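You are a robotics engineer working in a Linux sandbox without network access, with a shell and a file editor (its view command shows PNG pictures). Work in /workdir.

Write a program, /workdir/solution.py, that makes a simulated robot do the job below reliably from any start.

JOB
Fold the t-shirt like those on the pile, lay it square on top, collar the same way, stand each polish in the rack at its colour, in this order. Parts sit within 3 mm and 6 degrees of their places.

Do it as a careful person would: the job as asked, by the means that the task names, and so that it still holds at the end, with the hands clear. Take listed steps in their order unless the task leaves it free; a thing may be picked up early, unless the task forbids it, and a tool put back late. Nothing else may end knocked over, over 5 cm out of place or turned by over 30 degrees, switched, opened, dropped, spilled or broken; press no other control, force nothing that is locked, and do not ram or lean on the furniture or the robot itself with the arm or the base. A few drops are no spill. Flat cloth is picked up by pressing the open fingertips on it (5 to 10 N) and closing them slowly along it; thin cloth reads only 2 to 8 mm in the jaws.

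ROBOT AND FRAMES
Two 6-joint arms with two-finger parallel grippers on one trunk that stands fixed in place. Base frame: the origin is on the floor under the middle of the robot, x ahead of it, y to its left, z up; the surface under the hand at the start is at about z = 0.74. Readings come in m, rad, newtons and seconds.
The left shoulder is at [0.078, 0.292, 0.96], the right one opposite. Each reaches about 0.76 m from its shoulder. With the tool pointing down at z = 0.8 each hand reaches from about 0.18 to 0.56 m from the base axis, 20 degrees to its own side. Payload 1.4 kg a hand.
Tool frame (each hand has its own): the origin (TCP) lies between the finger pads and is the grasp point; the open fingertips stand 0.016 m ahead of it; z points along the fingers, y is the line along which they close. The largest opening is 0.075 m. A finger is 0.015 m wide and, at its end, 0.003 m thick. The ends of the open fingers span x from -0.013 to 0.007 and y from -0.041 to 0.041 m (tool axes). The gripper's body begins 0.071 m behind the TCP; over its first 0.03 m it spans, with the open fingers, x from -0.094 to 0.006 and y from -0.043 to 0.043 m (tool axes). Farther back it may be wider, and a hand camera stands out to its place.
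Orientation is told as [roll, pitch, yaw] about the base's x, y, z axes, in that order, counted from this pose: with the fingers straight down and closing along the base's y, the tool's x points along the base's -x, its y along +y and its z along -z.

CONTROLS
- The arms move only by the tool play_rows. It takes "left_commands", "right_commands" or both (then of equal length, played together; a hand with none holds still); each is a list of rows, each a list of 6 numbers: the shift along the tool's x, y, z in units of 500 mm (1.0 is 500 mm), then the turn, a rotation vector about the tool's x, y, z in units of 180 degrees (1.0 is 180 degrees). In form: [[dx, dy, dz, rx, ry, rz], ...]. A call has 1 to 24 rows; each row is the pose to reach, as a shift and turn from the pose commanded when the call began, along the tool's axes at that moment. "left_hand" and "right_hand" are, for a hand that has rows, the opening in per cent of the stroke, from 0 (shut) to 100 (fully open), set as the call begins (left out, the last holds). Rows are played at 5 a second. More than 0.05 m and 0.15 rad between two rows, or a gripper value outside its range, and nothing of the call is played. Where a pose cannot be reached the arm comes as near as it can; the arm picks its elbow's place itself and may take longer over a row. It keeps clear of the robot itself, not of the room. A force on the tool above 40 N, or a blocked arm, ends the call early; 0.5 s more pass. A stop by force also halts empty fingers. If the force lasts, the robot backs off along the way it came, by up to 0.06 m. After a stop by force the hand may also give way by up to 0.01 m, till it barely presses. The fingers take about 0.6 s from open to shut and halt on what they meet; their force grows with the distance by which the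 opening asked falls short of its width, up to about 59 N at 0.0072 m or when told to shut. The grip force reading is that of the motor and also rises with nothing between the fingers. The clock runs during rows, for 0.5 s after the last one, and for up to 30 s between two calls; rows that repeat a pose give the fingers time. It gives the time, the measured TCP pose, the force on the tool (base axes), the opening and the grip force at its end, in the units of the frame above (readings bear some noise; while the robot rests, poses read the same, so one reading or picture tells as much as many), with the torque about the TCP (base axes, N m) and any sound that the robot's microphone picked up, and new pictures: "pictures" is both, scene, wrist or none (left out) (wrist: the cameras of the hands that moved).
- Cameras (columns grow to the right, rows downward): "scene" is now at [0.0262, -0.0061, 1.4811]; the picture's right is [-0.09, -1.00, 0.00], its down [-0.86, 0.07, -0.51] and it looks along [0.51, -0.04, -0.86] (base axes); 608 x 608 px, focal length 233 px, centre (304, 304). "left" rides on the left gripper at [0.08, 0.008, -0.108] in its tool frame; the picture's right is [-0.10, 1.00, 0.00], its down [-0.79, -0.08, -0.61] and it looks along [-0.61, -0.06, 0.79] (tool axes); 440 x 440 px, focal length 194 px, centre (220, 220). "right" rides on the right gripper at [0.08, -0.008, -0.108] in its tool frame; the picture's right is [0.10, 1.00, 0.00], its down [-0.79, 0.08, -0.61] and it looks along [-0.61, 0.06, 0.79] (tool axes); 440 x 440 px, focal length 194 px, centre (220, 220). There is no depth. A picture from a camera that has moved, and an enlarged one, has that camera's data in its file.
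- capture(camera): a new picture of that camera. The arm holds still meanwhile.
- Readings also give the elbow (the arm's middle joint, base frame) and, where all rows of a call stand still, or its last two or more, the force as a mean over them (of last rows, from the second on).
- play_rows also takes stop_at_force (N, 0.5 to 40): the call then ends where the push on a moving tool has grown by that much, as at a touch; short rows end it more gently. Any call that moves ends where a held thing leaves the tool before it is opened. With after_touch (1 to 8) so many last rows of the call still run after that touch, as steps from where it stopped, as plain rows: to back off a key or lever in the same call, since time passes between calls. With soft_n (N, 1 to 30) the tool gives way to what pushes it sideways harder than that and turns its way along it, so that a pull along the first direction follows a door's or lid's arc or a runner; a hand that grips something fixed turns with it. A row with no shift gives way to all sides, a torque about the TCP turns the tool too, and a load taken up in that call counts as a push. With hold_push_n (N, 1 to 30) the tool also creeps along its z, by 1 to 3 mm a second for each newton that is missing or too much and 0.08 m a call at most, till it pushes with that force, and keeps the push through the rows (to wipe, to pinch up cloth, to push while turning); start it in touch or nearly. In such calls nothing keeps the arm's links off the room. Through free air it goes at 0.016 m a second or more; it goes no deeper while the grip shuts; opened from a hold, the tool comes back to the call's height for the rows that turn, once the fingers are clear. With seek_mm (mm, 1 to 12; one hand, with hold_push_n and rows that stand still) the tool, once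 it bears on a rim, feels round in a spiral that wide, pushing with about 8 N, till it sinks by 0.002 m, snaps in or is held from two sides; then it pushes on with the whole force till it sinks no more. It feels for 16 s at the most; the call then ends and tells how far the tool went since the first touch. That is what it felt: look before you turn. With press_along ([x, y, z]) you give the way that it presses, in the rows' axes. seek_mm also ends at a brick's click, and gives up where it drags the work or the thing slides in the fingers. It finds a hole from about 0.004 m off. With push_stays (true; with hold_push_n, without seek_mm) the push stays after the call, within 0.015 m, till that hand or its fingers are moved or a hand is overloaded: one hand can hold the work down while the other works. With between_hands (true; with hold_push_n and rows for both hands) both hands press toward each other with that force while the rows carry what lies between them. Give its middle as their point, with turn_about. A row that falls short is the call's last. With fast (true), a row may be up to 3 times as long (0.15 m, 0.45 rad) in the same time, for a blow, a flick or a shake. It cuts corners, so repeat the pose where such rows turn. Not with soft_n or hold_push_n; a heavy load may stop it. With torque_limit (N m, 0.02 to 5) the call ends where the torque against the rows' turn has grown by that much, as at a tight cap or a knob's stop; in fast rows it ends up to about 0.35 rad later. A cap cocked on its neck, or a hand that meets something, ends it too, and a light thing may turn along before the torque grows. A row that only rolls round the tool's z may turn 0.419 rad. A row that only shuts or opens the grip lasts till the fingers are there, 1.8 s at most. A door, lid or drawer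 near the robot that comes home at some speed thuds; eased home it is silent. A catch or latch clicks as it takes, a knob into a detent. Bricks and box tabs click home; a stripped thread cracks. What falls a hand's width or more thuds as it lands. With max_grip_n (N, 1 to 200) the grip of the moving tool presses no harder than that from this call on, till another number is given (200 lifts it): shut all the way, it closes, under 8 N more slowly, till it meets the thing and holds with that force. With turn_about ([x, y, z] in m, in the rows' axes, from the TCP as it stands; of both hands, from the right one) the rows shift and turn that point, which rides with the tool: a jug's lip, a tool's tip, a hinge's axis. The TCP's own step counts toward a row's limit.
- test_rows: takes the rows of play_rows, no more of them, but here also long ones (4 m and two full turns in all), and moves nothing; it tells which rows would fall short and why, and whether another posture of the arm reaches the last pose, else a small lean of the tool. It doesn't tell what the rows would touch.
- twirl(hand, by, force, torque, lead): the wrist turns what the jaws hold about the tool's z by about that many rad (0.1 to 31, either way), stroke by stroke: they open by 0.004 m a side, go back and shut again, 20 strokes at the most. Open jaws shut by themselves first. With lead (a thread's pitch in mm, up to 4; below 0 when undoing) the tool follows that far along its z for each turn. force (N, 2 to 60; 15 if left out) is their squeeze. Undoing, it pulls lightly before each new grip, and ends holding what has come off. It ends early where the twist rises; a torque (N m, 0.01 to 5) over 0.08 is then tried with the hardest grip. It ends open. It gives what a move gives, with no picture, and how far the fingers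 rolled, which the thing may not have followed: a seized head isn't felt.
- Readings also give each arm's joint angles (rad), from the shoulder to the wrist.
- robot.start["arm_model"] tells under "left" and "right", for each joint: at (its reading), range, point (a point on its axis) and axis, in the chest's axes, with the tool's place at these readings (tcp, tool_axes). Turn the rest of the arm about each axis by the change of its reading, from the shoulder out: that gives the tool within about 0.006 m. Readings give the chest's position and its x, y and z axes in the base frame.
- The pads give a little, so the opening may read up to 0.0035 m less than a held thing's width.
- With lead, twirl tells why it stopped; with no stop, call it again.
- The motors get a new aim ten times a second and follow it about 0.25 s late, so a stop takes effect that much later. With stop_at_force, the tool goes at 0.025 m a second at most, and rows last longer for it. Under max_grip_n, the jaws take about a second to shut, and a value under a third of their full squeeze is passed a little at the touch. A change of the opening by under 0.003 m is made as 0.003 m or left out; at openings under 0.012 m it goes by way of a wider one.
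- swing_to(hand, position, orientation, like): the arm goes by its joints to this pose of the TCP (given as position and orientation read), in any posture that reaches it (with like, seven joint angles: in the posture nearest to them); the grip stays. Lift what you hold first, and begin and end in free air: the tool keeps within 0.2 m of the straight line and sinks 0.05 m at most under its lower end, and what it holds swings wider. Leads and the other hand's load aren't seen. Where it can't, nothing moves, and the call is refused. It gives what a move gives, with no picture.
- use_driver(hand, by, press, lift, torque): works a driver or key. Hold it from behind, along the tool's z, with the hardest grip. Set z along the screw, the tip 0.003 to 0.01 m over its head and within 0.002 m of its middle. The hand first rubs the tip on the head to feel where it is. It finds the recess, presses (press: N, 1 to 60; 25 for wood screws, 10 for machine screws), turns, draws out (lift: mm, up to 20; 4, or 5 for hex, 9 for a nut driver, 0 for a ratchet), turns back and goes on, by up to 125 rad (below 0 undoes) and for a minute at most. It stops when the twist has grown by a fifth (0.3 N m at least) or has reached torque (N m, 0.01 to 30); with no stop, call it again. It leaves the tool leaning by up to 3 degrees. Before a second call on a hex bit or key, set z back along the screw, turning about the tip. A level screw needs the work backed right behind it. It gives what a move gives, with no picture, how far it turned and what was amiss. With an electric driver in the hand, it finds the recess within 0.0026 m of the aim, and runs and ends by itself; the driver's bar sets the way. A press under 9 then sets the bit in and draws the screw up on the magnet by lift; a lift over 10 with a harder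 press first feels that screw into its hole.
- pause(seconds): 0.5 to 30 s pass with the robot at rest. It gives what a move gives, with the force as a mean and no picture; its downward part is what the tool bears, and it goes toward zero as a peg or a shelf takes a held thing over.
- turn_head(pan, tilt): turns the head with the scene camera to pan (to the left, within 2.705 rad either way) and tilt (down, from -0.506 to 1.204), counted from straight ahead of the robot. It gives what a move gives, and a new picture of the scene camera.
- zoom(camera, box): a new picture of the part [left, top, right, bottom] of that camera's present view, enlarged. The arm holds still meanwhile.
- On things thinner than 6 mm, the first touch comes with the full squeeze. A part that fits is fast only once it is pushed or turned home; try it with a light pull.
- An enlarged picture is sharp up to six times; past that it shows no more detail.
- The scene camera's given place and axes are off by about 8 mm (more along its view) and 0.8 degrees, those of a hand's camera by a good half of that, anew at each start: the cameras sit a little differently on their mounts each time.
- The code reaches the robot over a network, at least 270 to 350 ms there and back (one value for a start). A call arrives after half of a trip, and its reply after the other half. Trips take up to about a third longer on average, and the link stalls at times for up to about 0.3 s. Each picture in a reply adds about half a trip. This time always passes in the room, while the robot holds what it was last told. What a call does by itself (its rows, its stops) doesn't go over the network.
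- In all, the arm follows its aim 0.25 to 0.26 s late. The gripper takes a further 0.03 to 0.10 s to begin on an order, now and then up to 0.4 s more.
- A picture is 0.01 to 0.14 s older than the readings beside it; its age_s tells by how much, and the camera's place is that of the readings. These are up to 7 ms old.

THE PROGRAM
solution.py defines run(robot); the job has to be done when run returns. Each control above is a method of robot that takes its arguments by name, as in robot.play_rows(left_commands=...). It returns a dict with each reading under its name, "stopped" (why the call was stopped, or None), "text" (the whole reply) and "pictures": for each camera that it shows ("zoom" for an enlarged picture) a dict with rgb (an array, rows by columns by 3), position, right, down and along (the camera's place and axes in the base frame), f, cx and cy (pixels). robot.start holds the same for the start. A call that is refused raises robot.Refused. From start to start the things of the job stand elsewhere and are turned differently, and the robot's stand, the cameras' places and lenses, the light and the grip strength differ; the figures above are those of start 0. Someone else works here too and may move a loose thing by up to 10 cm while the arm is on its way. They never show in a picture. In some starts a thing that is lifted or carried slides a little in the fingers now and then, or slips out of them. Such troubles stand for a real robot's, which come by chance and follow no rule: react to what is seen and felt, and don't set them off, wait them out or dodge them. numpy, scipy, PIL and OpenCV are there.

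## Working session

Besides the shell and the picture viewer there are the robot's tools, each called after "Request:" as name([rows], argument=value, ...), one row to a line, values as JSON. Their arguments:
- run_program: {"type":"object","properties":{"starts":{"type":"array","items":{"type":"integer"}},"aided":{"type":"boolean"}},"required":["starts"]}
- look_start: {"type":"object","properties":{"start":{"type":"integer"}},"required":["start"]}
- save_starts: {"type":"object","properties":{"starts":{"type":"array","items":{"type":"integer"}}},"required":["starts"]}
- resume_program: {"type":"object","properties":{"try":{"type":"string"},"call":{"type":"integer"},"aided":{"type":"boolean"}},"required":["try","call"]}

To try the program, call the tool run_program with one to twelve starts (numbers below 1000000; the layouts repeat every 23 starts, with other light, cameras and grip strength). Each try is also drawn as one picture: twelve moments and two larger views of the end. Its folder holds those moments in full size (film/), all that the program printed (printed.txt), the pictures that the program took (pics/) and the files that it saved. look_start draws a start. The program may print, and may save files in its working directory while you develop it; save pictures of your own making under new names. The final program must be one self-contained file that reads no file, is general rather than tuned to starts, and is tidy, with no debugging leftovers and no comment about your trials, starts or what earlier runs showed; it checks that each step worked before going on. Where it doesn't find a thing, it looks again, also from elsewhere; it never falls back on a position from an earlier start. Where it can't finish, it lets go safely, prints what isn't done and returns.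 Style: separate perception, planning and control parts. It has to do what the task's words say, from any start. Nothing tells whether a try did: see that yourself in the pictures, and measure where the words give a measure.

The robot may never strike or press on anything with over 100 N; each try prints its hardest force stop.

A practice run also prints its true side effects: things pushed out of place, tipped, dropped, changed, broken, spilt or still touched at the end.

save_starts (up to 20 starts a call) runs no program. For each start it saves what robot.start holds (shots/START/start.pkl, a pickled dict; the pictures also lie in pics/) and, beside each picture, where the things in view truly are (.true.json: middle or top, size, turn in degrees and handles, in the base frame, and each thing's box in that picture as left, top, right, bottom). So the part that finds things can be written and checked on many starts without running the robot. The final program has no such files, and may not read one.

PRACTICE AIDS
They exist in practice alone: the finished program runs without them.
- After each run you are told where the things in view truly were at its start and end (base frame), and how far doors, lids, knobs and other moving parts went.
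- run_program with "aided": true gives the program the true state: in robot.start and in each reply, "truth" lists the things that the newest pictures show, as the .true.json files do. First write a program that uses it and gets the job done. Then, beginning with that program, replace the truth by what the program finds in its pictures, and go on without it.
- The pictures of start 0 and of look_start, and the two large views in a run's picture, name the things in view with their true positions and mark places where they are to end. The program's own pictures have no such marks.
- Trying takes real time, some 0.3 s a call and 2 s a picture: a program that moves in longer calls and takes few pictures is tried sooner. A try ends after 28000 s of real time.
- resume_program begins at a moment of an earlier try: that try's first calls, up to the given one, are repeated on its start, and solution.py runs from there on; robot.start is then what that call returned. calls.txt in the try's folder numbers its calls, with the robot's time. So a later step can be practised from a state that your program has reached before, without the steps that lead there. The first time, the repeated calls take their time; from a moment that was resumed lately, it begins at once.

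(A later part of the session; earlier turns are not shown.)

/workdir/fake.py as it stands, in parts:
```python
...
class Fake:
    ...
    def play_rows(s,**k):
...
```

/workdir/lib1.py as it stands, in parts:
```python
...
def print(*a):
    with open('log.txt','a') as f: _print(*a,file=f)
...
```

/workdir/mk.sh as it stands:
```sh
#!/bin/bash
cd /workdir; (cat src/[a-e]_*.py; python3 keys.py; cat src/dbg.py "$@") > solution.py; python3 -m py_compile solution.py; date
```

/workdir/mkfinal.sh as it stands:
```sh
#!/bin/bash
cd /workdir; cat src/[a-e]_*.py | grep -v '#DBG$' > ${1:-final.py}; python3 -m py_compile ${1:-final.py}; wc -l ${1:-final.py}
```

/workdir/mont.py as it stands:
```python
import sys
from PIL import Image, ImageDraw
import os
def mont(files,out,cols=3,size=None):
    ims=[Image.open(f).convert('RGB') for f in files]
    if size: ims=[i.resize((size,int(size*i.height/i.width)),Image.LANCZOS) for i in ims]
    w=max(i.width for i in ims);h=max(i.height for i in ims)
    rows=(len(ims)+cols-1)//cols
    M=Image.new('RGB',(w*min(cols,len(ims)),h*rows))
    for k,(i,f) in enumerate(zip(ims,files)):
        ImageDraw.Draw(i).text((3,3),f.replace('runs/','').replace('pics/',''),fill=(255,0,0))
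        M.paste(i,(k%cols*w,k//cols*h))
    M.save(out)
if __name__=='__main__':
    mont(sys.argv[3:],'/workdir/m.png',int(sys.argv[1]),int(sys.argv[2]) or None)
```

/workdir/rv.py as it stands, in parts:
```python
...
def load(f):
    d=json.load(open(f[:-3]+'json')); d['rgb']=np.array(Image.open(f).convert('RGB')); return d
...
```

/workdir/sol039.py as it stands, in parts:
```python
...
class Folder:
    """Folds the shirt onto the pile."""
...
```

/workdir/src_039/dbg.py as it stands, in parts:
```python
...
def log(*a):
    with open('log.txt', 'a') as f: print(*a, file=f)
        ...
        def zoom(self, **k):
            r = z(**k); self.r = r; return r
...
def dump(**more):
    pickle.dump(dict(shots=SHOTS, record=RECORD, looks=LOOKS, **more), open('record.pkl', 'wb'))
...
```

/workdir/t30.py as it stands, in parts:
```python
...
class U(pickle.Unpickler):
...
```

View /workdir/m.png

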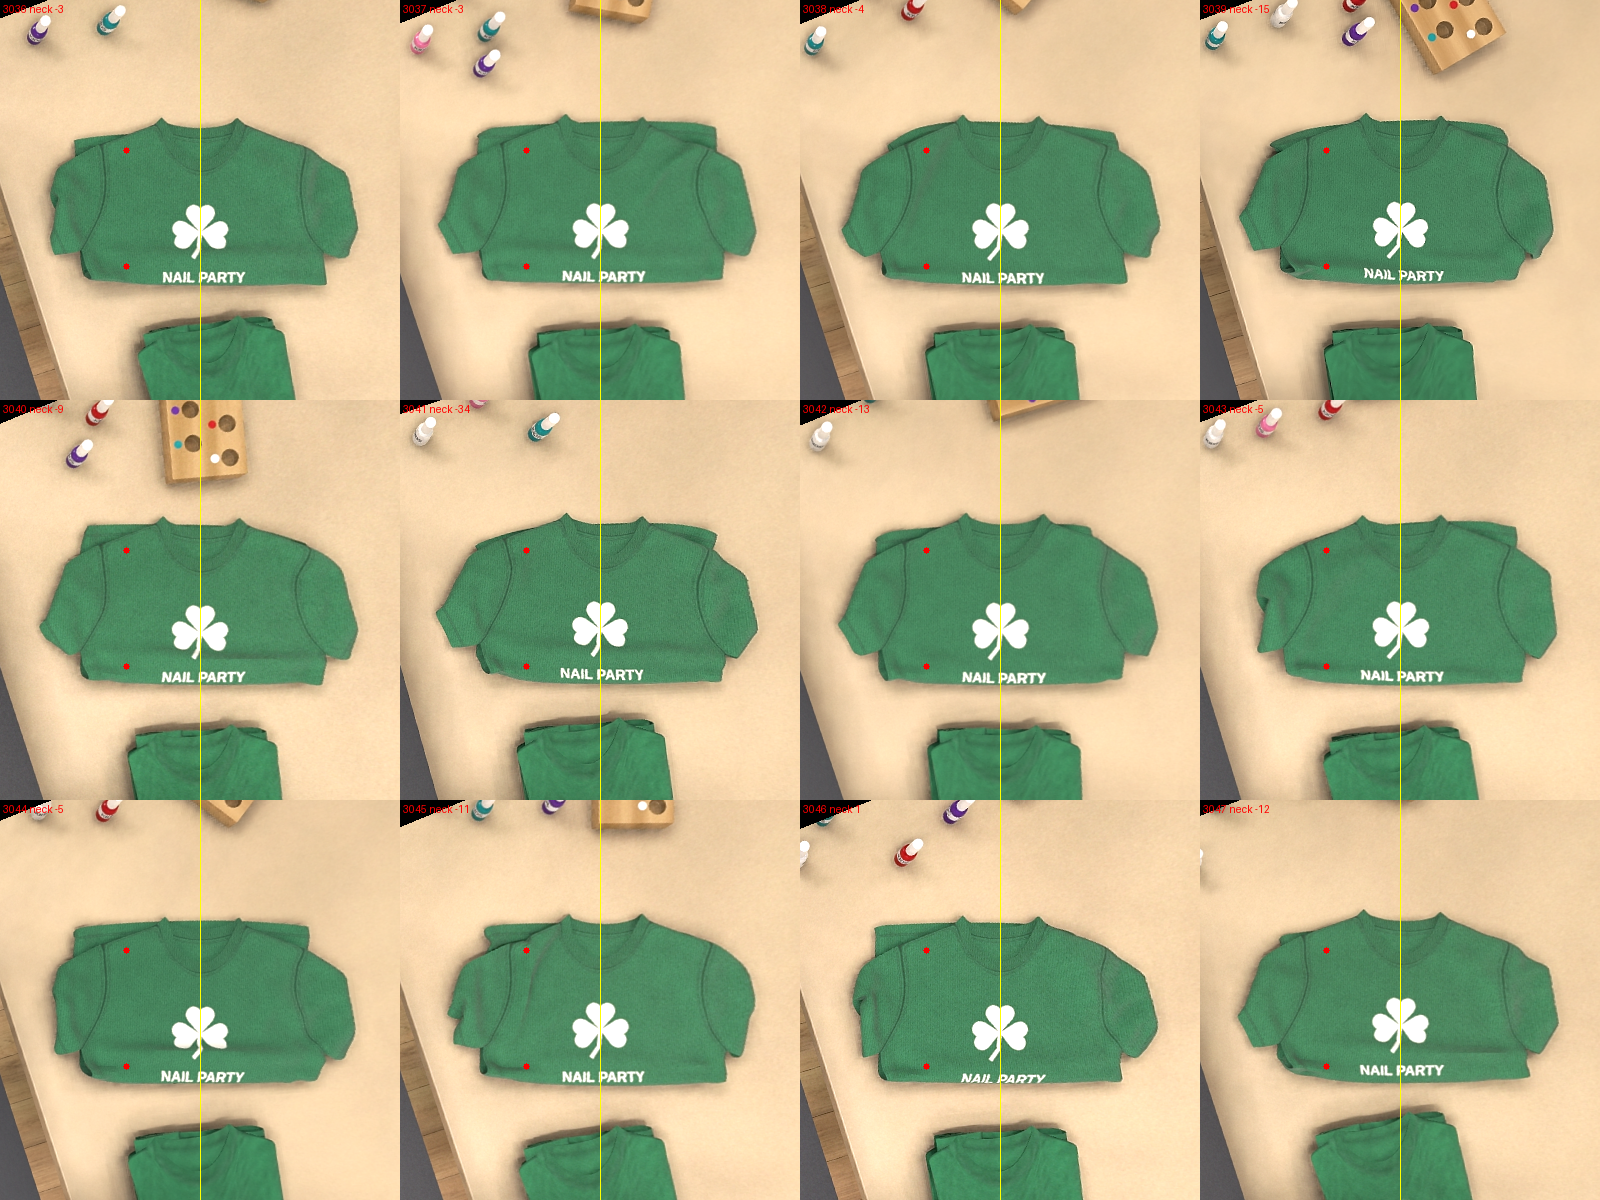

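```bash
cd /workdir && cat > x13.py <<'E'
_run = run
def run(robot):
    LIMIT[0] = 1000
    _inspect = Folder.inspect
    def inspect(f):
        try: _inspect(f)
        finally: raise KeyboardInterrupt
    Folder.inspect = inspect
    try: _run(robot)
    except BaseException: log(traceback.format_exc())
    dump()
E
./mk.sh x13.py
```

```text
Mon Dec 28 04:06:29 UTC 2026
```

Request:
run_program(starts=[3041,3039], aided=true)

```text
start 3041: the program ran to its end; ended at 350 s after 141 calls; force stops 0; side effects: tee pile was pushed out of place; picture: runs/040_start3041/film.png
truly, at the start (base frame, m): green t-shirt middle [0.474, -0.14, 0.742], its own corners (two of the hem, then the upper outer ends) [[0.214, 0.042, 0.742], [0.214, -0.322, 0.743], [0.601, -0.415, 0.743], [0.601, 0.134, 0.743]], the middle of its top edge [0.698, -0.14, 0.742], 100% lying open; party rack middle [0.706, 0.308, 0.75], turned 113.0 degrees; party polish middle [0.354, 0.146, 0.766], turned -64.0 degrees; party polish middle [0.568, 0.283, 0.766], turned 169.0 degrees; party polish middle [0.23, 0.141, 0.766], turned 128.0 degrees; party polish middle [0.492, 0.351, 0.766], turned 132.0 degrees; party polish middle [0.48, 0.203, 0.766], turned 23.0 degrees
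truly, at the end (base frame, m): green t-shirt middle [0.406, -0.34, 0.794], its own corners (two of the hem, then the upper outer ends) [[0.38, -0.219, 0.78], [0.438, -0.241, 0.783], [0.37, -0.318, 0.783], [0.448, -0.327, 0.794]], the middle of its top edge [0.421, -0.221, 0.787], 28% lying open; party rack middle [0.706, 0.308, 0.75], turned 113.0 degrees; party polish middle [0.408, 0.274, 0.766], turned -39.0 degrees; party polish middle [0.568, 0.283, 0.766], turned 169.0 degrees; party polish middle [0.311, 0.244, 0.766], turned -170.0 degrees; party polish middle [0.492, 0.351, 0.766], turned 132.0 degrees; party polish middle [0.48, 0.203, 0.766], turned 23.0 degrees; folded green t-shirt middle [0.409, -0.343, 0.771], turned -7.0 degrees; folded green t-shirt middle [0.417, -0.348, 0.75], turned -12.0 degrees
Done: getting ready.
Done: making room for the shirt.

start 3039: the program ran to its end; ended at 334 s after 138 calls; force stops 0; side effects: tee pile was pushed out of place; picture: runs/040_start3039/film.png
truly, at the start (base frame, m): green t-shirt middle [0.524, -0.19, 0.742], its own corners (two of the hem, then the upper outer ends) [[0.264, -0.008, 0.742], [0.264, -0.372, 0.743], [0.651, -0.465, 0.743], [0.651, 0.084, 0.743]], the middle of its top edge [0.748, -0.19, 0.742], 100% lying open; party rack middle [0.646, 0.189, 0.75], turned -76.0 degrees; party polish middle [0.464, 0.069, 0.766], turned 118.0 degrees; party polish middle [0.522, 0.242, 0.766], turned 92.0 degrees; party polish middle [0.411, 0.251, 0.766], turned 106.0 degrees; party polish middle [0.507, 0.193, 0.766], turned -79.0 degrees; party polish middle [0.322, 0.104, 0.766], turned -50.0 degrees
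truly, at the end (base frame, m): green t-shirt middle [0.396, -0.343, 0.796], its own corners (two of the hem, then the upper outer ends) [[0.387, -0.238, 0.783], [0.448, -0.241, 0.783], [0.375, -0.314, 0.782], [0.415, -0.336, 0.799]], the middle of its top edge [0.423, -0.224, 0.781], 27% lying open; party rack middle [0.646, 0.189, 0.75], turned -76.0 degrees; party polish middle [0.449, 0.345, 0.766], turned 154.0 degrees; party polish middle [0.522, 0.242, 0.766], turned 92.0 degrees; party polish middle [0.411, 0.251, 0.766], turned 106.0 degrees; party polish middle [0.507, 0.193, 0.766], turned -79.0 degrees; party polish middle [0.309, 0.248, 0.766], turned -35.0 degrees; folded green t-shirt middle [0.404, -0.343, 0.771], turned -12.0 degrees; folded green t-shirt middle [0.412, -0.347, 0.75], turned -15.0 degrees
Done: getting ready.
Done: making room for the shirt.
```

```bash
cd /workdir && sed -n 118,146p runs/039_start3041/calls.txt | tr '\n' ';'; echo; sed -n 118,146p runs/040_start3041/calls.txt | tr '\n' ';'; echo; tail -42 runs/040_start3041/log.txt | cut -c1-220 | head -36;  python3 mont.py 2 800 runs/039_start3041/film/07_251s.png runs/039_start3041/film/08_318s.png runs/039_start3041/pics/150_right.png runs/039_start3041/pics/156_zoom.png
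```

```text
118 283.9 s play_rows;119 285.6 s play_rows;120 286.7 s play_rows;121 292.5 s play_rows;122 292.9 s zoom;123 298.8 s play_rows;124 300.9 s play_rows;125 301.3 s zoom;126 303.9 s play_rows;127 309.5 s play_rows;128 311.1 s play_rows;129 312.3 s play_rows;130 317.8 s play_rows;131 319.2 s play_rows;132 324.9 s play_rows;133 326.4 s play_rows;134 328.5 s play_rows;135 334.1 s play_rows;136 336.5 s play_rows;137 339.2 s play_rows;138 340.3 s play_rows;139 342.2 s play_rows;140 343.8 s play_rows;141 345.5 s play_rows;142 351.1 s play_rows;143 352.2 s play_rows;144 357.5 s play_rows;145 359.0 s play_rows;146 360.2 s play_rows;
118 280.5 s play_rows;119 286.2 s play_rows;120 287.8 s play_rows;121 288.9 s play_rows;122 294.8 s play_rows;123 295.2 s zoom;124 301.1 s play_rows;125 303.2 s play_rows;126 303.6 s zoom;127 306.2 s play_rows;128 312.7 s play_rows;129 314.2 s play_rows;130 315.6 s play_rows;131 321.3 s play_rows;132 322.8 s play_rows;133 324.3 s play_rows;134 324.6 s zoom;135 330.1 s play_rows;136 336.2 s play_rows;137 338.2 s play_rows;138 343.9 s play_rows;139 346.2 s play_rows;140 348.9 s play_rows;141 349.9 s play_rows;
LAYERS {'left': 4.52, 'right': 3.7}
 321.3 lay_down:1546 l24 p [ 0.361 -0.189  1.155] err [-4 -2 -7] rot [ 1  0 -1] F [-6  8 -9] gap 8.4 11 
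 321.3 lay_down:1546 r24 p [ 0.343 -0.374  1.16 ] err [-1  7 -3] rot [2 0 1] F [4 1 4] gap 6.4 34 
 322.8 lay_down:1546 l2 p [ 0.333 -0.234  1.156] err [-5 -2 -6] rot [ 1  0 -1] F [ -5  10 -10] gap 8.4 12 
 322.8 lay_down:1546 r2 p [ 0.323 -0.417  1.158] err [ 0  9 -4] rot [2 1 1] F [1 1 2] gap 6.4 33 
 324.3 lay_down:1546 l3 p [ 0.335 -0.234  1.156] err [-3 -1 -6] rot [ 1  0 -1] F [ 0  1 -3] gap 8.4 11 
 324.3 lay_down:1546 r3 p [ 0.323 -0.417  1.158] err [ 0  9 -4] rot [2 1 1] F [1 2 2] gap 6.4 34 
HANGS True {'left': 4.38, 'right': 3.54}
   truth [0.409, -0.343, 0.771] 83.0
   truth [0.417, -0.348, 0.75] 78.0
 330.1 lay_down:1550 l22 p [ 0.334 -0.239  0.805] err [-1 -7  8] rot [-2  0 -1] F [-4 14  0] gap 8.1 11 
 330.1 lay_down:1550 r22 p [ 0.318 -0.425  0.801] err [8 0 4] rot [ 0 -1  1] F [ 4 -4  0] gap 6.4 33 
 336.2 lay_down:1551 l2 p [ 0.335 -0.238  0.804] err [ 1 -5  7] rot [-1  0  0] F [-1  4  0] gap 28.2 0 
 336.2 lay_down:1551 r2 p [ 0.312 -0.423  0.798] err [3 2 1] rot [ 0 -1  0] F [0 1 0] gap 28.4 0 
 338.2 lay_down:1552 l6 p [ 0.313 -0.2    0.9  ] err [-2 -1 -7] rot [0 0 0] F [-3  7 -3] gap 28.2 0 
 338.2 lay_down:1552 r6 p [ 0.289 -0.391  0.905] err [ 0  1 -3] rot [0 0 0] F [-1 -1 -4] gap 28.4 0 
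 343.9 go:1335 l24 p [0.382 0.514 0.921] err [ 1  0 -1] rot [0 0 0] F [3 1 1] gap 28.2 0 
 346.2 go:1335 l7 p [0.252 0.58  0.929] err [ 2  0 -1] rot [0 0 0] F [3 5 1] gap 28.2 0 
 348.9 go:1335 r9 p [ 0.401 -0.327  0.933] err [0 0 0] rot [0 0 0] F [-5 -1 -2] gap 28.4 0 
 349.9 view_pile:1595 r1 p [ 0.401 -0.327  0.933] err [0 0 0] rot [0 0 0] F [-2  0  0] gap 28.4 0 
   truth [0.409, -0.343, 0.771] 83.0
   truth [0.417, -0.348, 0.75] 78.0
   rel {'c': [3, 3, 12], 'corners': [[-107, 107, 29], [-72, -107, 24], [110, -106, 10], [122, 101, 7]], 'neck': [123, 3, 5], 'top': 45, 'open': 0.28}
NEAT [-0.  4.] 1.1 [2. 5.]
Traceback (most recent call last):
  File "solution.py", line 1994, in run
    try: _run(robot)
         ~~~~^^^^^^^
  File "solution.py", line 1896, in run
    attempt(arms, "folding the shirt onto the pile", folder.fold_in_half, folder.fetch_pile, folder.fold_onto_pile)
    ~~~~~~~^^^^^^^^^^^^^^^^^^^^^^^^^^^^^^^^^^^^^^^^^^^^^^^^^^^^^^^^^^^^^^^^^^^^^^^^^^^^^^^^^^^^^^^^^^^^^^^^^^^^^^^^
  File "solution.py", line 1878, in attempt
    step()
    ~~~~^^
  File "solution.py", line 1655, in fold_onto_pile
    self.inspect()
```

View /workdir/m.png

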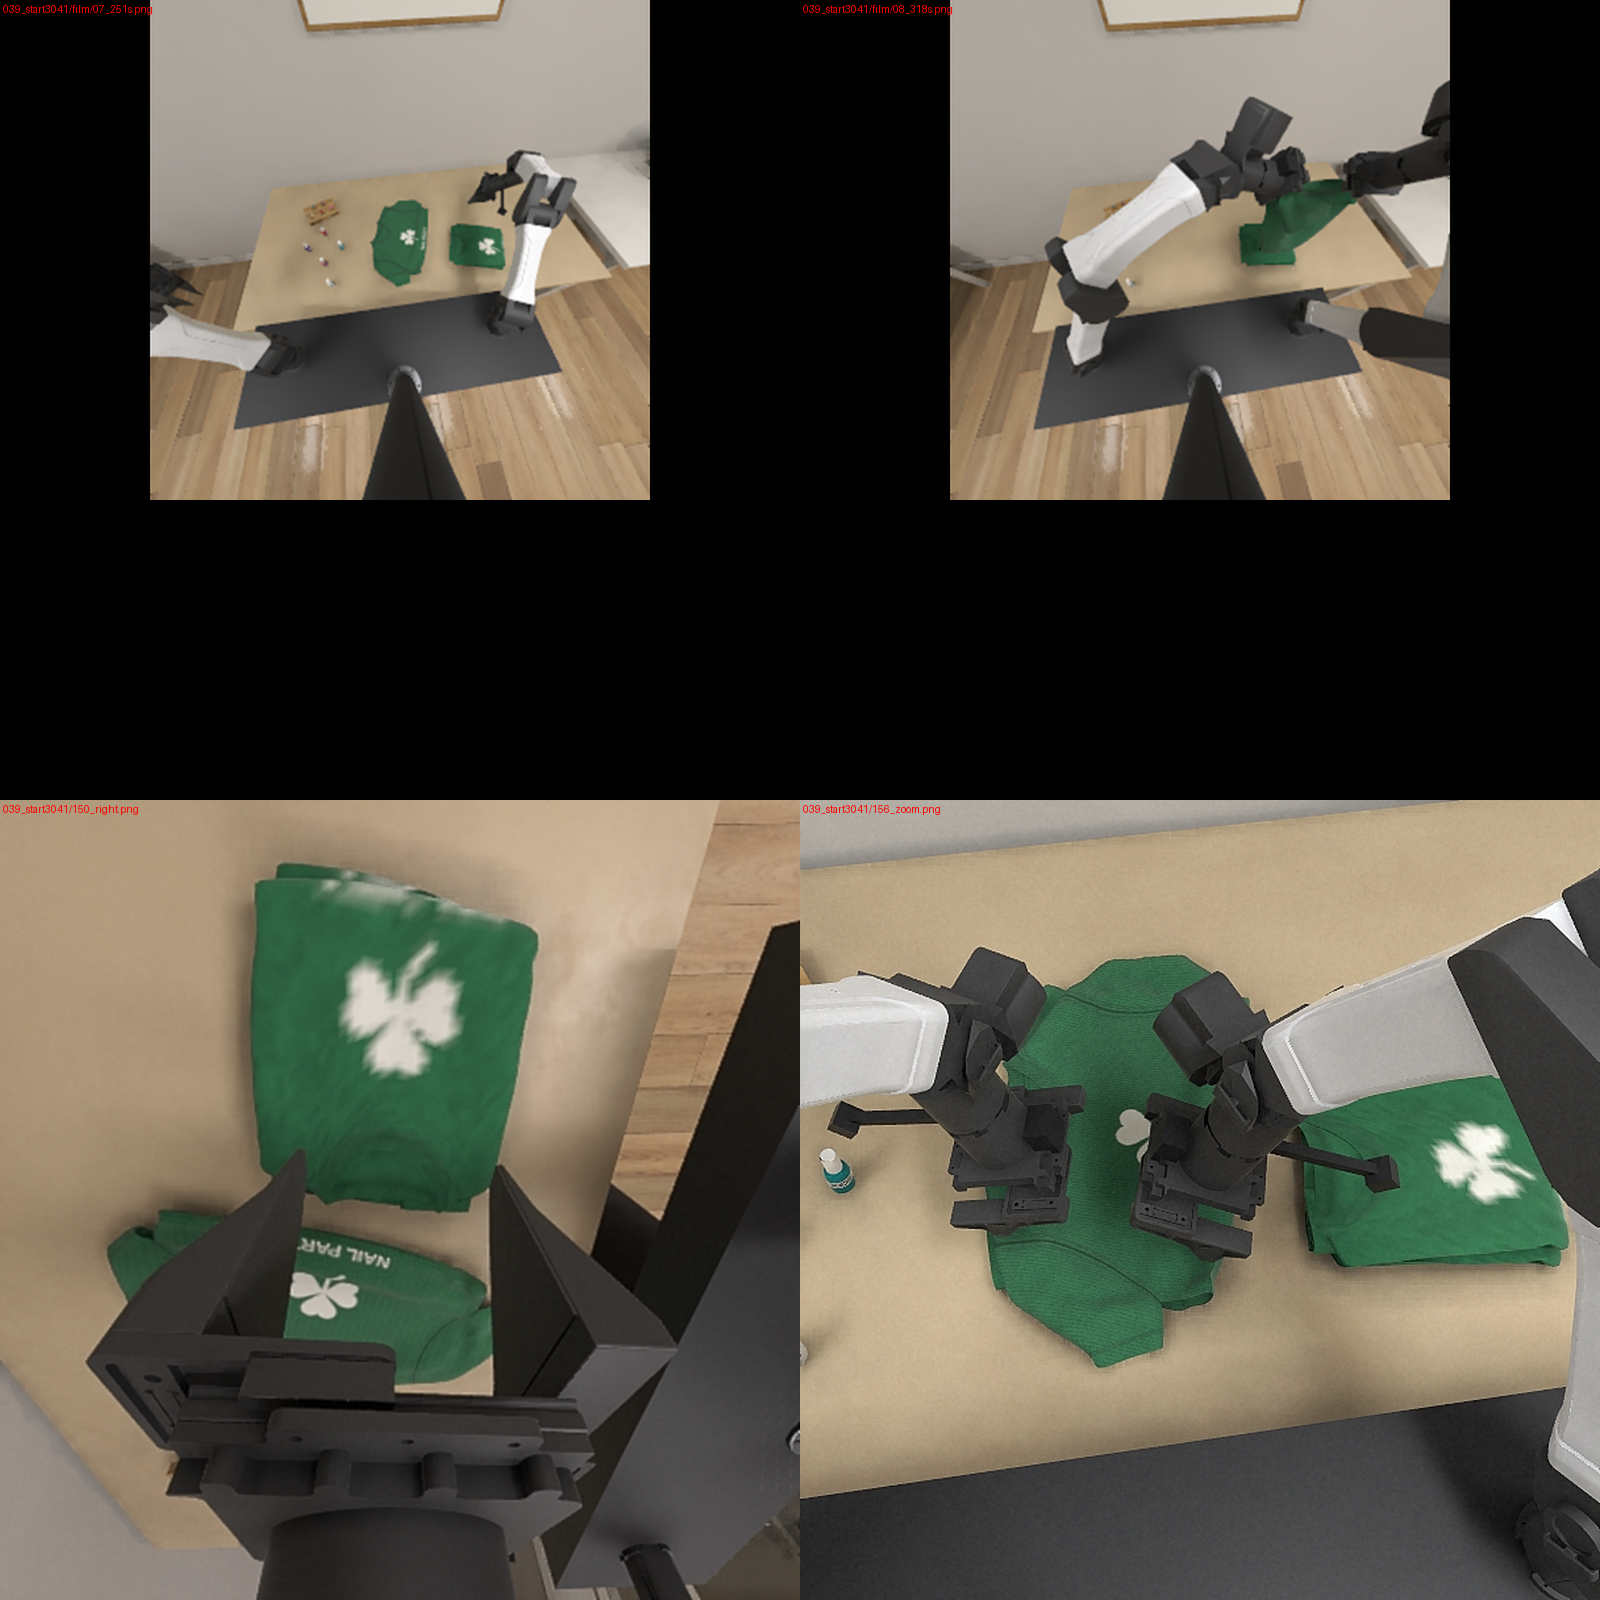

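```bash
cd /workdir && python3 t56.py 036 037 038 | grep start > a.txt; rm -f log.txt; python3 - <<'E'
import re,glob,numpy as np
A={l.split()[0]:[float(x) for x in re.findall(r'-?\d+\.\d*',l[l.index('['):])] for l in open('a.txt') if '[' in l}
for d,a in A.items():
    L=open(f'runs/{d}/log.txt').read().split('\n')
    i=[k for k,l in enumerate(L) if l.startswith('HANGS')][-1]
    j=[k for k,l in enumerate(L) if l.startswith('LAYERS')][-1]
    g=lambda l:' '.join(l.split('gap')[1].split()[:2])
    e=lambda l:re.search(r'err \[([^\]]*)\]',l).group(1)
    after=[l for l in L[i:] if 'lay_down' in l]
    pr=[l for l in L if l.startswith('PRESSED')][-1].replace('array','').replace('PRESSED','')
    print(d,f'turn {a[2]:5.1f} y {a[1]:5.1f}',' close7',g(L[j-6]),'|',g(L[j-5]),' pinch',g(L[j-2]),'|',g(L[j-1]),' hang',g(L[i-2]),'|',g(L[i-1]),' end',[e(l) for l in after[-6:-4]])
E
grep -n -B8 "^LAYERS" runs/040_start3041/log.txt | tail -10 | cut -c1-200
```

```text
036_start3000 turn  -3.4 y  -0.2  close7 10.6 6 | 12.9 5  pinch 7.3 32 | 8.3 24  hang 6.9 31 | 7.6 22  end [' 3 -6  9', '7 3 2']
036_start3001 turn  -1.0 y   1.8  close7 7.6 12 | 11.9 4  pinch 6.3 41 | 6.6 35  hang 5.9 40 | 6.3 35  end [' 4 -7  9', '7 1 3']
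036_start3002 turn  -2.7 y  -2.4  close7 6.8 20 | 10.4 7  pinch 6.8 20 | 6.8 28  hang 6.5 19 | 6.5 27  end [' 2 -6  7', ' 7 -1  2']
036_start3003 turn  -4.3 y  -1.3  close7 9.1 10 | 11.5 5  pinch 5.9 46 | 7.0 34  hang 5.9 44 | 6.6 33  end [' 4 -7  8', '9 1 6']
036_start3004 turn  -0.6 y  -0.1  close7 9.2 5 | 10.9 6  pinch 5.8 43 | 6.8 40  hang 5.4 42 | 6.5 39  end [' 1 -7  0', '9 0 6']
036_start3005 turn  -0.1 y   2.5  close7 10.6 5 | 13.2 4  pinch 6.5 30 | 7.9 32  hang 6.3 29 | 7.8 32  end [' 0 -7 10', '11  3  5']
036_start3006 turn   3.1 y   2.1  close7 10.3 4 | 10.3 5  pinch 6.5 30 | 6.5 31  hang 6.2 30 | 6.2 29  end [' 2 -5  9', '6 1 2']
036_start3007 turn  -1.3 y   5.1  close7 8.8 7 | 10.0 5  pinch 8.8 6 | 6.4 34  hang 5.6 47 | 6.0 32  end [' 0 -5  7', '5 1 2']
036_start3008 turn  -1.8 y   6.0  close7 7.2 9 | 12.9 4  pinch 7.2 8 | 7.2 28  hang 6.9 6 | 6.9 27  end [' 1 -6  8', '7 1 4']
036_start3009 turn  -2.8 y   2.9  close7 9.3 6 | 13.0 5  pinch 5.9 41 | 7.1 28  hang 5.9 40 | 6.8 25  end [' 0 -7  8', '5 1 4']
036_start3010 turn   0.4 y   6.0  close7 11.2 7 | 9.6 6  pinch 8.0 50 | 6.4 44  hang 7.6 49 | 6.4 43  end [' 3 -4  5', '8 0 4']
036_start3011 turn   0.7 y  -0.7  close7 9.9 5 | 9.9 4  pinch 6.1 38 | 5.5 35  hang 6.1 37 | 4.9 59  end [' 1 -3  7', '10  2  4']
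037_start3012 turn   1.9 y   2.6  close7 10.4 4 | 9.6 8  pinch 5.2 57 | 7.0 44  hang 5.2 57 | 6.4 43  end [' 2 -8  9', ' 6 -1  3']
037_start3013 turn   3.9 y   6.4  close7 8.5 7 | 14.8 4  pinch 8.5 7 | 8.8 20  hang 5.5 55 | 8.6 18  end [' 2 -6  8', '7 0 3']
037_start3014 turn   0.9 y   1.8  close7 9.7 6 | 11.5 4  pinch 6.1 37 | 6.5 30  hang 6.1 36 | 6.1 28  end [' 3 -7  8', '8 2 3']
037_start3015 turn  -2.4 y   2.7  close7 8.5 6 | 11.9 6  pinch 8.5 6 | 6.5 26  hang 5.4 47 | 6.5 24  end [' 2 -5  6', '4 1 2']
037_start3016 turn  -3.8 y   0.0  close7 8.2 5 | 12.0 5  pinch 5.0 52 | 6.2 32  hang 4.8 50 | 6.2 32  end [' 2 -8 10', ' 7 -2  5']
037_start3017 turn   0.2 y   2.2  close7 9.1 6 | 17.9 4  pinch 6.1 43 | 7.7 44  hang 5.8 42 | 7.4 42  end [' 3 -6  6', '11  0  3']
037_start3018 turn  -2.4 y   0.8  close7 10.4 5 | 12.2 6  pinch 7.0 29 | 8.4 31  hang 6.7 28 | 8.1 29  end [' 0 -6  5', '5 2 3']
037_start3019 turn  -0.6 y   0.8  close7 9.9 7 | 9.9 5  pinch 6.5 39 | 6.5 39  hang 6.1 37 | 6.1 37  end [' 4 -9  5', '10 -2  5']
037_start3020 turn  -1.2 y   4.1  close7 11.3 5 | 10.1 5  pinch 7.4 35 | 6.2 30  hang 7.0 33 | 5.9 29  end [' 3 -7  9', '5 2 3']
037_start3021 turn   3.3 y   1.1  close7 10.7 4 | 7.4 10  pinch 6.7 27 | 7.4 10  hang 6.3 26 | 7.4 8  end [' 1 -6  6', '5 2 2']
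037_start3022 turn  -2.8 y  -4.6  close7 8.0 6 | 11.1 5  pinch 8.0 6 | 6.9 42  hang 5.0 52 | 6.7 40  end [' 1 -8  7', '6 1 5']
037_start3023 turn   1.2 y   5.5  close7 8.2 7 | 9.7 7  pinch 8.2 6 | 6.1 36  hang 5.1 49 | 6.1 36  end [' 3 -6  7', '6 1 3']
038_start3024 turn  -1.4 y  -7.7  close7 9.6 7 | 7.8 10  pinch 6.3 40 | 7.8 10  hang 6.3 38 | 7.8 8  end [' 4 -6  6', '6 2 4']
038_start3025 turn  -0.7 y   2.1  close7 6.4 35 | 11.3 5  pinch 6.4 35 | 6.9 31  hang 6.2 34 | 6.6 30  end [' 1 -9  7', '4 2 3']
038_start3027 turn   0.0 y   1.6  close7 8.8 6 | 13.7 5  pinch 8.8 7 | 7.2 45  hang 5.5 47 | 6.9 43  end [' 2 -6  7', '9 0 5']
038_start3028 turn  -3.8 y  -0.3  close7 8.5 8 | 10.8 5  pinch 8.5 9 | 6.8 32  hang 5.6 57 | 6.5 29  end [' 3 -7  7', ' 8 -1  6']
038_start3029 turn   0.3 y   7.5  close7 7.9 11 | 11.5 4  pinch 7.9 11 | 6.5 29  hang 7.4 8 | 6.2 29  end [' 0 -6  4', '6 1 3']
038_start3030 turn  -4.9 y   5.0  close7 9.5 6 | 11.8 4  pinch 6.5 43 | 7.2 30  hang 6.1 42 | 6.8 28  end [' 2 -8 11', '1 1 1']
038_start3031 turn  -3.6 y   1.3  close7 14.0 5 | 9.7 6  pinch 8.3 24 | 6.5 39  hang 8.0 22 | 6.3 38  end ['  2 -10  10', '7 1 3']
038_start3032 turn  -5.7 y  -0.7  close7 9.2 7 | 11.5 5  pinch 6.7 45 | 6.7 32  hang 6.3 44 | 6.7 30  end [' 1 -7  7', '4 0 4']
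038_start3033 turn  -2.2 y   1.1  close7 10.3 5 | 13.6 5  pinch 6.7 32 | 7.4 25  hang 6.4 32 | 7.1 24  end [' 3 -9 10', '4 2 4']
038_start3034 turn   2.7 y   3.0  close7 9.9 6 | 14.3 4  pinch 6.2 38 | 7.5 18  hang 6.0 36 | 7.0 16  end [' 3 -6  3', ' 7 -1  5']
038_start3035 turn  -3.8 y   0.5  close7 9.8 6 | 12.8 4  pinch 6.1 36 | 6.7 28  hang 5.9 36 | 6.4 25  end [' 3 -8  8', ' 5 -1  1']
--
236- 306.2 pinch:1529 r8 p [ 0.373 -0.118  0.746] err [19 13 18] rot [ 3 -4  0] F [1 1 8] gap 71.9 0 
237-PRESSED {'left': array([-0.,  1.,  1.]), 'right': array([-0.,  0.,  2.])}
238- 312.7 pinch:1532 l1 p [0.419 0.057 0.744] err [ 13 -13  24] rot [-3 -2  0] F [-1  0  8] gap 20.0 2 
239- 312.7 pinch:1532 r1 p [ 0.372 -0.118  0.746] err [19 14 18] rot [ 3 -4  0] F [-2  0  8] gap 11.4 5 
240- 314.2 pinch:1533 l1 p [0.42  0.056 0.744] err [ 14 -14  24] rot [-3 -3  0] F [0 0 8] gap 8.6 13 
241- 314.2 pinch:1533 r1 p [ 0.373 -0.118  0.746] err [20 14 18] rot [ 3 -4  0] F [0 0 8] gap 6.6 35 
242- 315.6 pinch:1534 l2 p [0.42  0.056 0.744] err [ 14 -14  24] rot [-3 -3  0] F [ 0 -1  9] gap 8.6 13 
243- 315.6 pinch:1534 r2 p [ 0.373 -0.118  0.746] err [20 14 18] rot [ 3 -4  0] F [0 0 8] gap 6.6 35 
244:LAYERS {'left': 4.52, 'right': 3.7}
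```

```bash
cd /workdir && cat > solution.py <<'E'
def run(robot):
    s = robot.start
    print({k: v for k, v in s.items() if k.startswith(('left_', 'right_', 'clock')) and 'joint' not in k and 'elbow' not in k})
    robot.capture(camera="left"); robot.capture(camera="right")
    r = robot.zoom(camera="scene", box=[250, 100, 600, 450])
    print([t for t in r.get('truth', []) if t['name'] == 'green t-shirt'])
E
```

```text
(no output)
```

Request:
resume_program(try="039_start3041", call=131, aided=true)

```text
start 3041: the program ran to its end; ended at 321 s after 3 calls; force stops 0; side effects: tee pile was pushed out of place; party tee is still touched; picture: runs/041_start3041/film.png
truly, at the start (base frame, m): green t-shirt middle [0.474, -0.14, 0.742], its own corners (two of the hem, then the upper outer ends) [[0.214, 0.042, 0.742], [0.214, -0.322, 0.743], [0.601, -0.415, 0.743], [0.601, 0.134, 0.743]], the middle of its top edge [0.698, -0.14, 0.742], 100% lying open; party rack middle [0.706, 0.308, 0.75], turned 113.0 degrees; party polish middle [0.354, 0.146, 0.766], turned -64.0 degrees; party polish middle [0.568, 0.283, 0.766], turned 169.0 degrees; party polish middle [0.23, 0.141, 0.766], turned 128.0 degrees; party polish middle [0.492, 0.351, 0.766], turned 132.0 degrees; party polish middle [0.48, 0.203, 0.766], turned 23.0 degrees
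truly, at the end (base frame, m): green t-shirt middle [0.328, -0.339, 1.046], its own corners (two of the hem, then the upper outer ends) [[0.32, -0.237, 1.101], [0.323, -0.251, 0.889], [0.356, -0.357, 0.812], [0.299, -0.28, 1.033]], the middle of its top edge [0.349, -0.233, 1.058], 9% lying open; party rack middle [0.706, 0.308, 0.75], turned 113.0 degrees; party polish middle [0.311, 0.244, 0.766], turned -170.0 degrees; folded green t-shirt middle [0.405, -0.343, 0.771], turned -8.0 degrees; folded green t-shirt middle [0.415, -0.348, 0.75], turned -13.0 degrees
{'clock': 319.2, 'left_position': [0.3224, -0.239, 1.1833], 'left_orientation': [0.913, -0.946, -2.297], 'left_ft_force': [-1.9, 2.3, -3.2], 'left_mean force': [-2.6, 3.92, -3.94], 'left_wrist_torque': [0.03, -0.02, -0.09], 'left_finger_gap': 0.0053, 'left_finger_force': 49.9, 'right_position': [0.3084, -0.4238, 1.1766], 'right_orientation': [-0.668, -0.058, 1.44], 'right_ft_force': [-0.2, 0.6, 2.0], 'right_mean force': [0.59, 0.67, 1.42], 'right_wrist_torque': [0.12, 0.07, -0.02], 'right_finger_gap': 0.0059, 'right_finger_force': 36.5}
[{'name': 'green t-shirt', 'centre': [0.328, -0.34, 1.046], 'corners': [[0.286, -0.416, 1.127], [0.374, -0.447, 0.929], [0.374, -0.22, 1.111], [0.308, -0.234, 1.134]], 'top_z': 1.178, 'own_corners': [[0.32, -0.237, 1.101], [0.323, -0.251, 0.889], [0.357, -0.358, 0.812], [0.299, -0.28, 1.033]], 'lies_open': 0.09, 'neck': [0.349, -0.233, 1.058]}]
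```

```bash
cd /workdir && ./mkfinal.sh solution.py; ls runs/041_start3041/pics; python3 - <<'E'
from t30 import U
import numpy as np
for d in ('040_start3041','040_start3039'):
    r=U(open(f'runs/{d}/record.pkl','rb')).load()
    l=r['looks'][-1]; print(l[0],[t for t in l[4] if t['name']=='green t-shirt'])
    for tag,poses,err,rep in r['record']:
        if tag=='lay_down:1546': last=rep
    print(last['left_position'],last['right_position'])
E
python3 mont.py 2 700 runs/041_start3041/pics/*left.png runs/041_start3041/pics/*right.png runs/041_start3041/pics/*zoom.png $(ls runs/040_start3041/pics/*zoom.png | tail -1)
```

```text
1864 solution.py
166_left.json
166_left.png
167_right.json
167_right.png
168_zoom.json
168_zoom.png
lay_down [{'name': 'green t-shirt', 'centre': [0.334, -0.333, 1.05], 'corners': [[0.3, -0.431, 1.126], [0.384, -0.431, 0.911], [0.368, -0.217, 1.124], [0.308, -0.227, 0.928]], 'top_z': 1.178, 'own_corners': [[0.322, -0.232, 1.099], [0.321, -0.233, 0.899], [0.358, -0.311, 0.817], [0.308, -0.309, 1.03]], 'lies_open': 0.09, 'neck': [0.356, -0.231, 1.082]}]
[0.3283, -0.239, 1.1823] [0.3149, -0.422, 1.1771]
lay_down [{'name': 'green t-shirt', 'centre': [0.327, -0.332, 1.053], 'corners': [[0.361, -0.439, 0.915], [0.348, -0.195, 1.033], [0.348, -0.195, 1.033], [0.277, -0.422, 1.134]], 'top_z': 1.178, 'own_corners': [[0.323, -0.228, 1.108], [0.333, -0.227, 0.911], [0.356, -0.311, 0.82], [0.297, -0.302, 1.029]], 'lies_open': 0.1, 'neck': [0.358, -0.221, 1.087]}]
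[0.3401, -0.2202, 1.1593] [0.3048, -0.4139, 1.1783]
```

View /workdir/m.png

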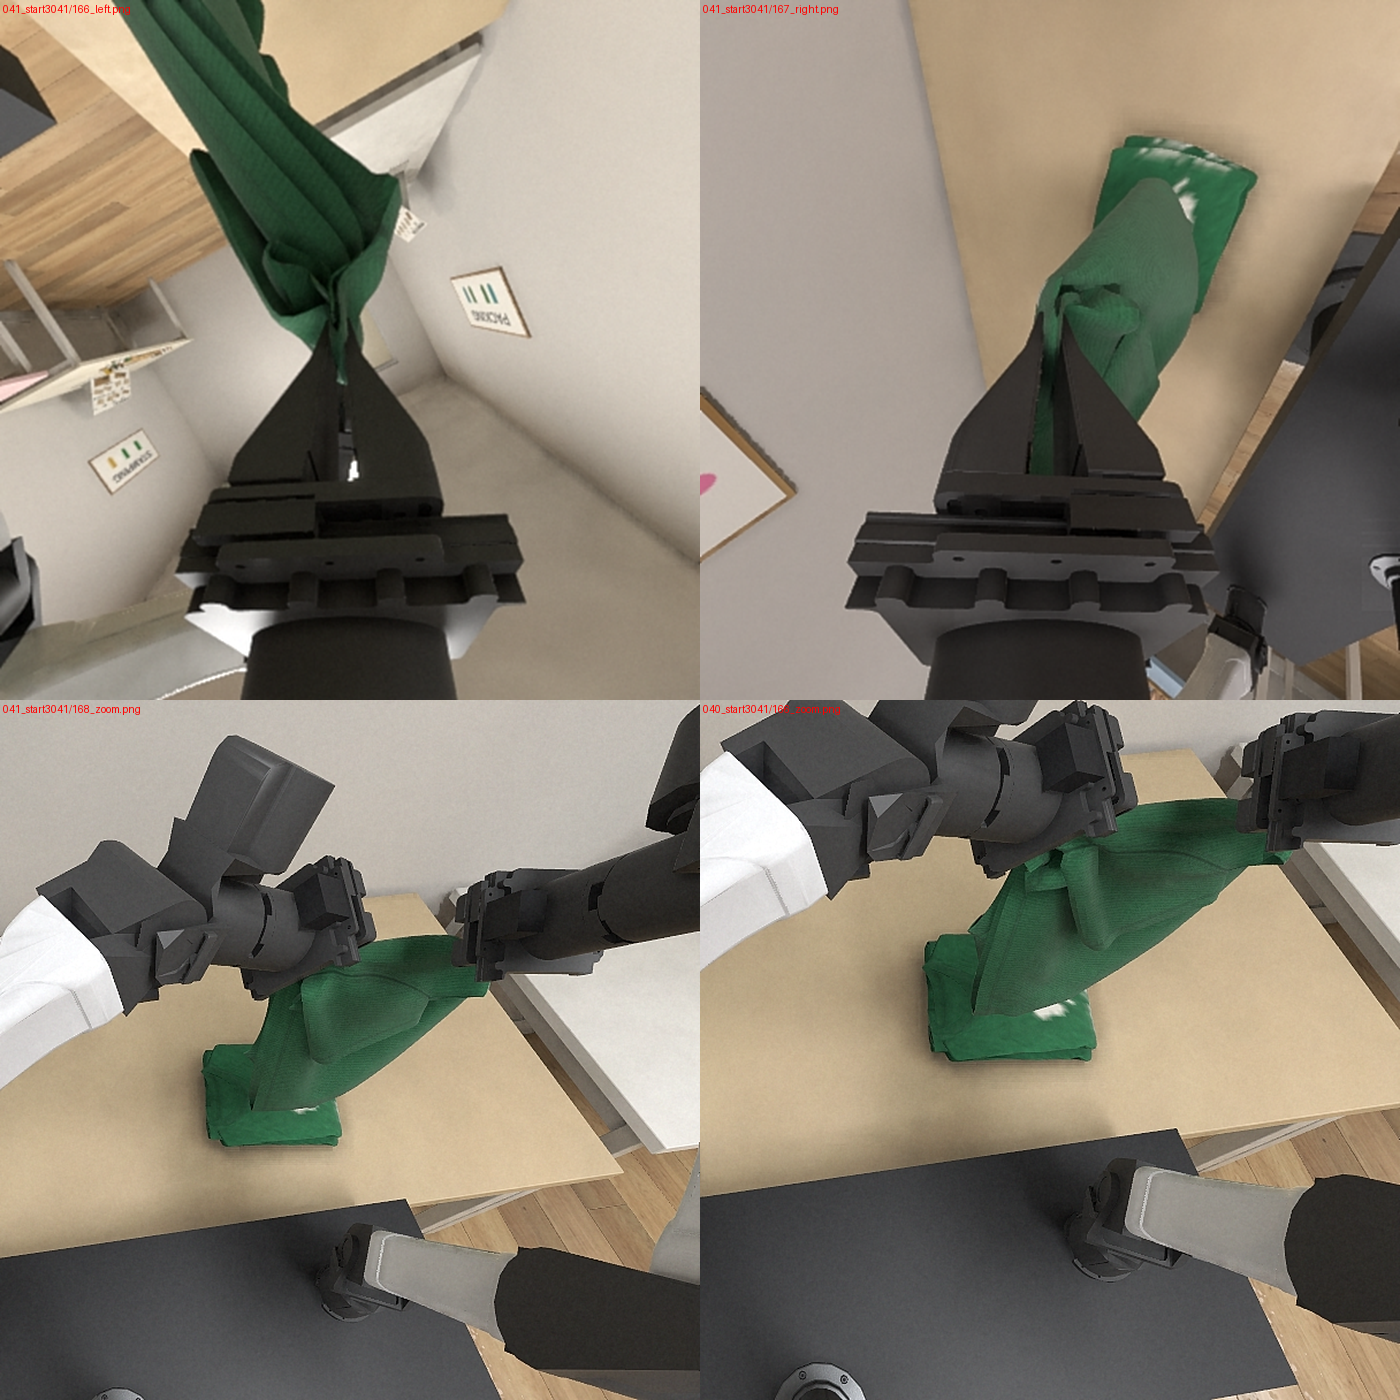

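```bash
cd /workdir && cat > solution.py <<'E'
def show(s):
    print({k: v for k, v in s.items() if k.startswith(('left_f', 'right_f', 'clock', 'left_pos'))})
    print([(t['neck'], t['own_corners']) for t in s.get('truth', []) if t['name'] == 'green t-shirt'])
def run(robot):
    show(robot.start)
    show(robot.capture(camera="left")); robot.capture(camera="right")
    for _ in range(2):
        show(robot.play_rows(left_commands=[[0, 0, -0.03 * i, 0, 0, 0] for i in (1, 2, 3)], right_commands=[[0, 0, -0.03 * i, 0, 0, 0] for i in (1, 2, 3)], pictures="wrist"))
E
```

```text
(no output)
```

Request:
resume_program(try="039_start3041", call=129, aided=true)

```text
start 3041: the program ran to its end; ended at 318 s after 4 calls; force stops 0; side effects: tee pile was pushed out of place; party tee is still touched; picture: runs/042_start3041/film.png
truly, at the start (base frame, m): green t-shirt middle [0.474, -0.14, 0.742], its own corners (two of the hem, then the upper outer ends) [[0.214, 0.042, 0.742], [0.214, -0.322, 0.743], [0.601, -0.415, 0.743], [0.601, 0.134, 0.743]], the middle of its top edge [0.698, -0.14, 0.742], 100% lying open; party rack middle [0.706, 0.308, 0.75], turned 113.0 degrees; party polish middle [0.354, 0.146, 0.766], turned -64.0 degrees; party polish middle [0.568, 0.283, 0.766], turned 169.0 degrees; party polish middle [0.23, 0.141, 0.766], turned 128.0 degrees; party polish middle [0.492, 0.351, 0.766], turned 132.0 degrees; party polish middle [0.48, 0.203, 0.766], turned 23.0 degrees
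truly, at the end (base frame, m): green t-shirt middle [0.459, -0.074, 0.769], its own corners (two of the hem, then the upper outer ends) [[0.392, 0.06, 0.756], [0.629, -0.013, 0.751], [0.633, -0.131, 0.741], [0.314, -0.022, 0.741]], the middle of its top edge [0.475, 0.048, 0.747], 42% lying open; party rack middle [0.706, 0.308, 0.75], turned 113.0 degrees; party polish middle [0.409, 0.274, 0.766], turned -38.0 degrees; party polish middle [0.568, 0.283, 0.766], turned 169.0 degrees; party polish middle [0.311, 0.244, 0.766], turned -170.0 degrees; party polish middle [0.492, 0.351, 0.766], turned 132.0 degrees; party polish middle [0.48, 0.203, 0.766], turned 23.0 degrees; folded green t-shirt middle [0.405, -0.343, 0.771], turned -8.0 degrees; folded green t-shirt middle [0.415, -0.348, 0.75], turned -13.0 degrees
{'clock': 312.3, 'left_position': [0.4149, 0.033, 0.7651], 'left_ft_force': [-0.9, -0.1, 8.5], 'left_finger_gap': 0.0081, 'left_finger_force': 7.3, 'right_ft_force': [0.0, 0.3, 9.1], 'right_finger_gap': 0.0062, 'right_finger_force': 37.5}
[([0.514, 0.048, 0.748], [[0.37, 0.075, 0.742], [0.666, -0.017, 0.751], [0.653, -0.128, 0.741], [0.311, -0.016, 0.741]])]
{}
[([0.514, 0.048, 0.748], [[0.37, 0.075, 0.742], [0.666, -0.017, 0.751], [0.653, -0.128, 0.741], [0.311, -0.016, 0.741]])]
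{'clock': 315.3, 'left_position': [0.4044, 0.0405, 0.7862], 'left_ft_force': [-0.9, -3.2, -0.6], 'left_finger_gap': 0.0053, 'left_finger_force': 49.7, 'right_ft_force': [1.5, 4.3, -1.8], 'right_finger_gap': 0.0062, 'right_finger_force': 36.7}
[([0.497, 0.046, 0.746], [[0.362, 0.07, 0.742], [0.65, -0.018, 0.751], [0.642, -0.132, 0.741], [0.31, -0.019, 0.741]])]
{'clock': 317.1, 'left_position': [0.4047, 0.0423, 0.8306], 'left_ft_force': [-3.6, -5.6, -2.0], 'left_finger_gap': 0.0053, 'left_finger_force': 49.9, 'right_ft_force': [1.5, 5.8, -1.4], 'right_finger_gap': 0.0062, 'right_finger_force': 36.8}
[([0.475, 0.048, 0.747], [[0.392, 0.06, 0.756], [0.629, -0.013, 0.751], [0.633, -0.131, 0.741], [0.314, -0.022, 0.741]])]
```

```bash
cd /workdir && ./mkfinal.sh solution.py; python3 mont.py 3 520 runs/042_start3041/pics/*left.png runs/042_start3041/pics/*right.png
```

```text
1864 solution.py
```

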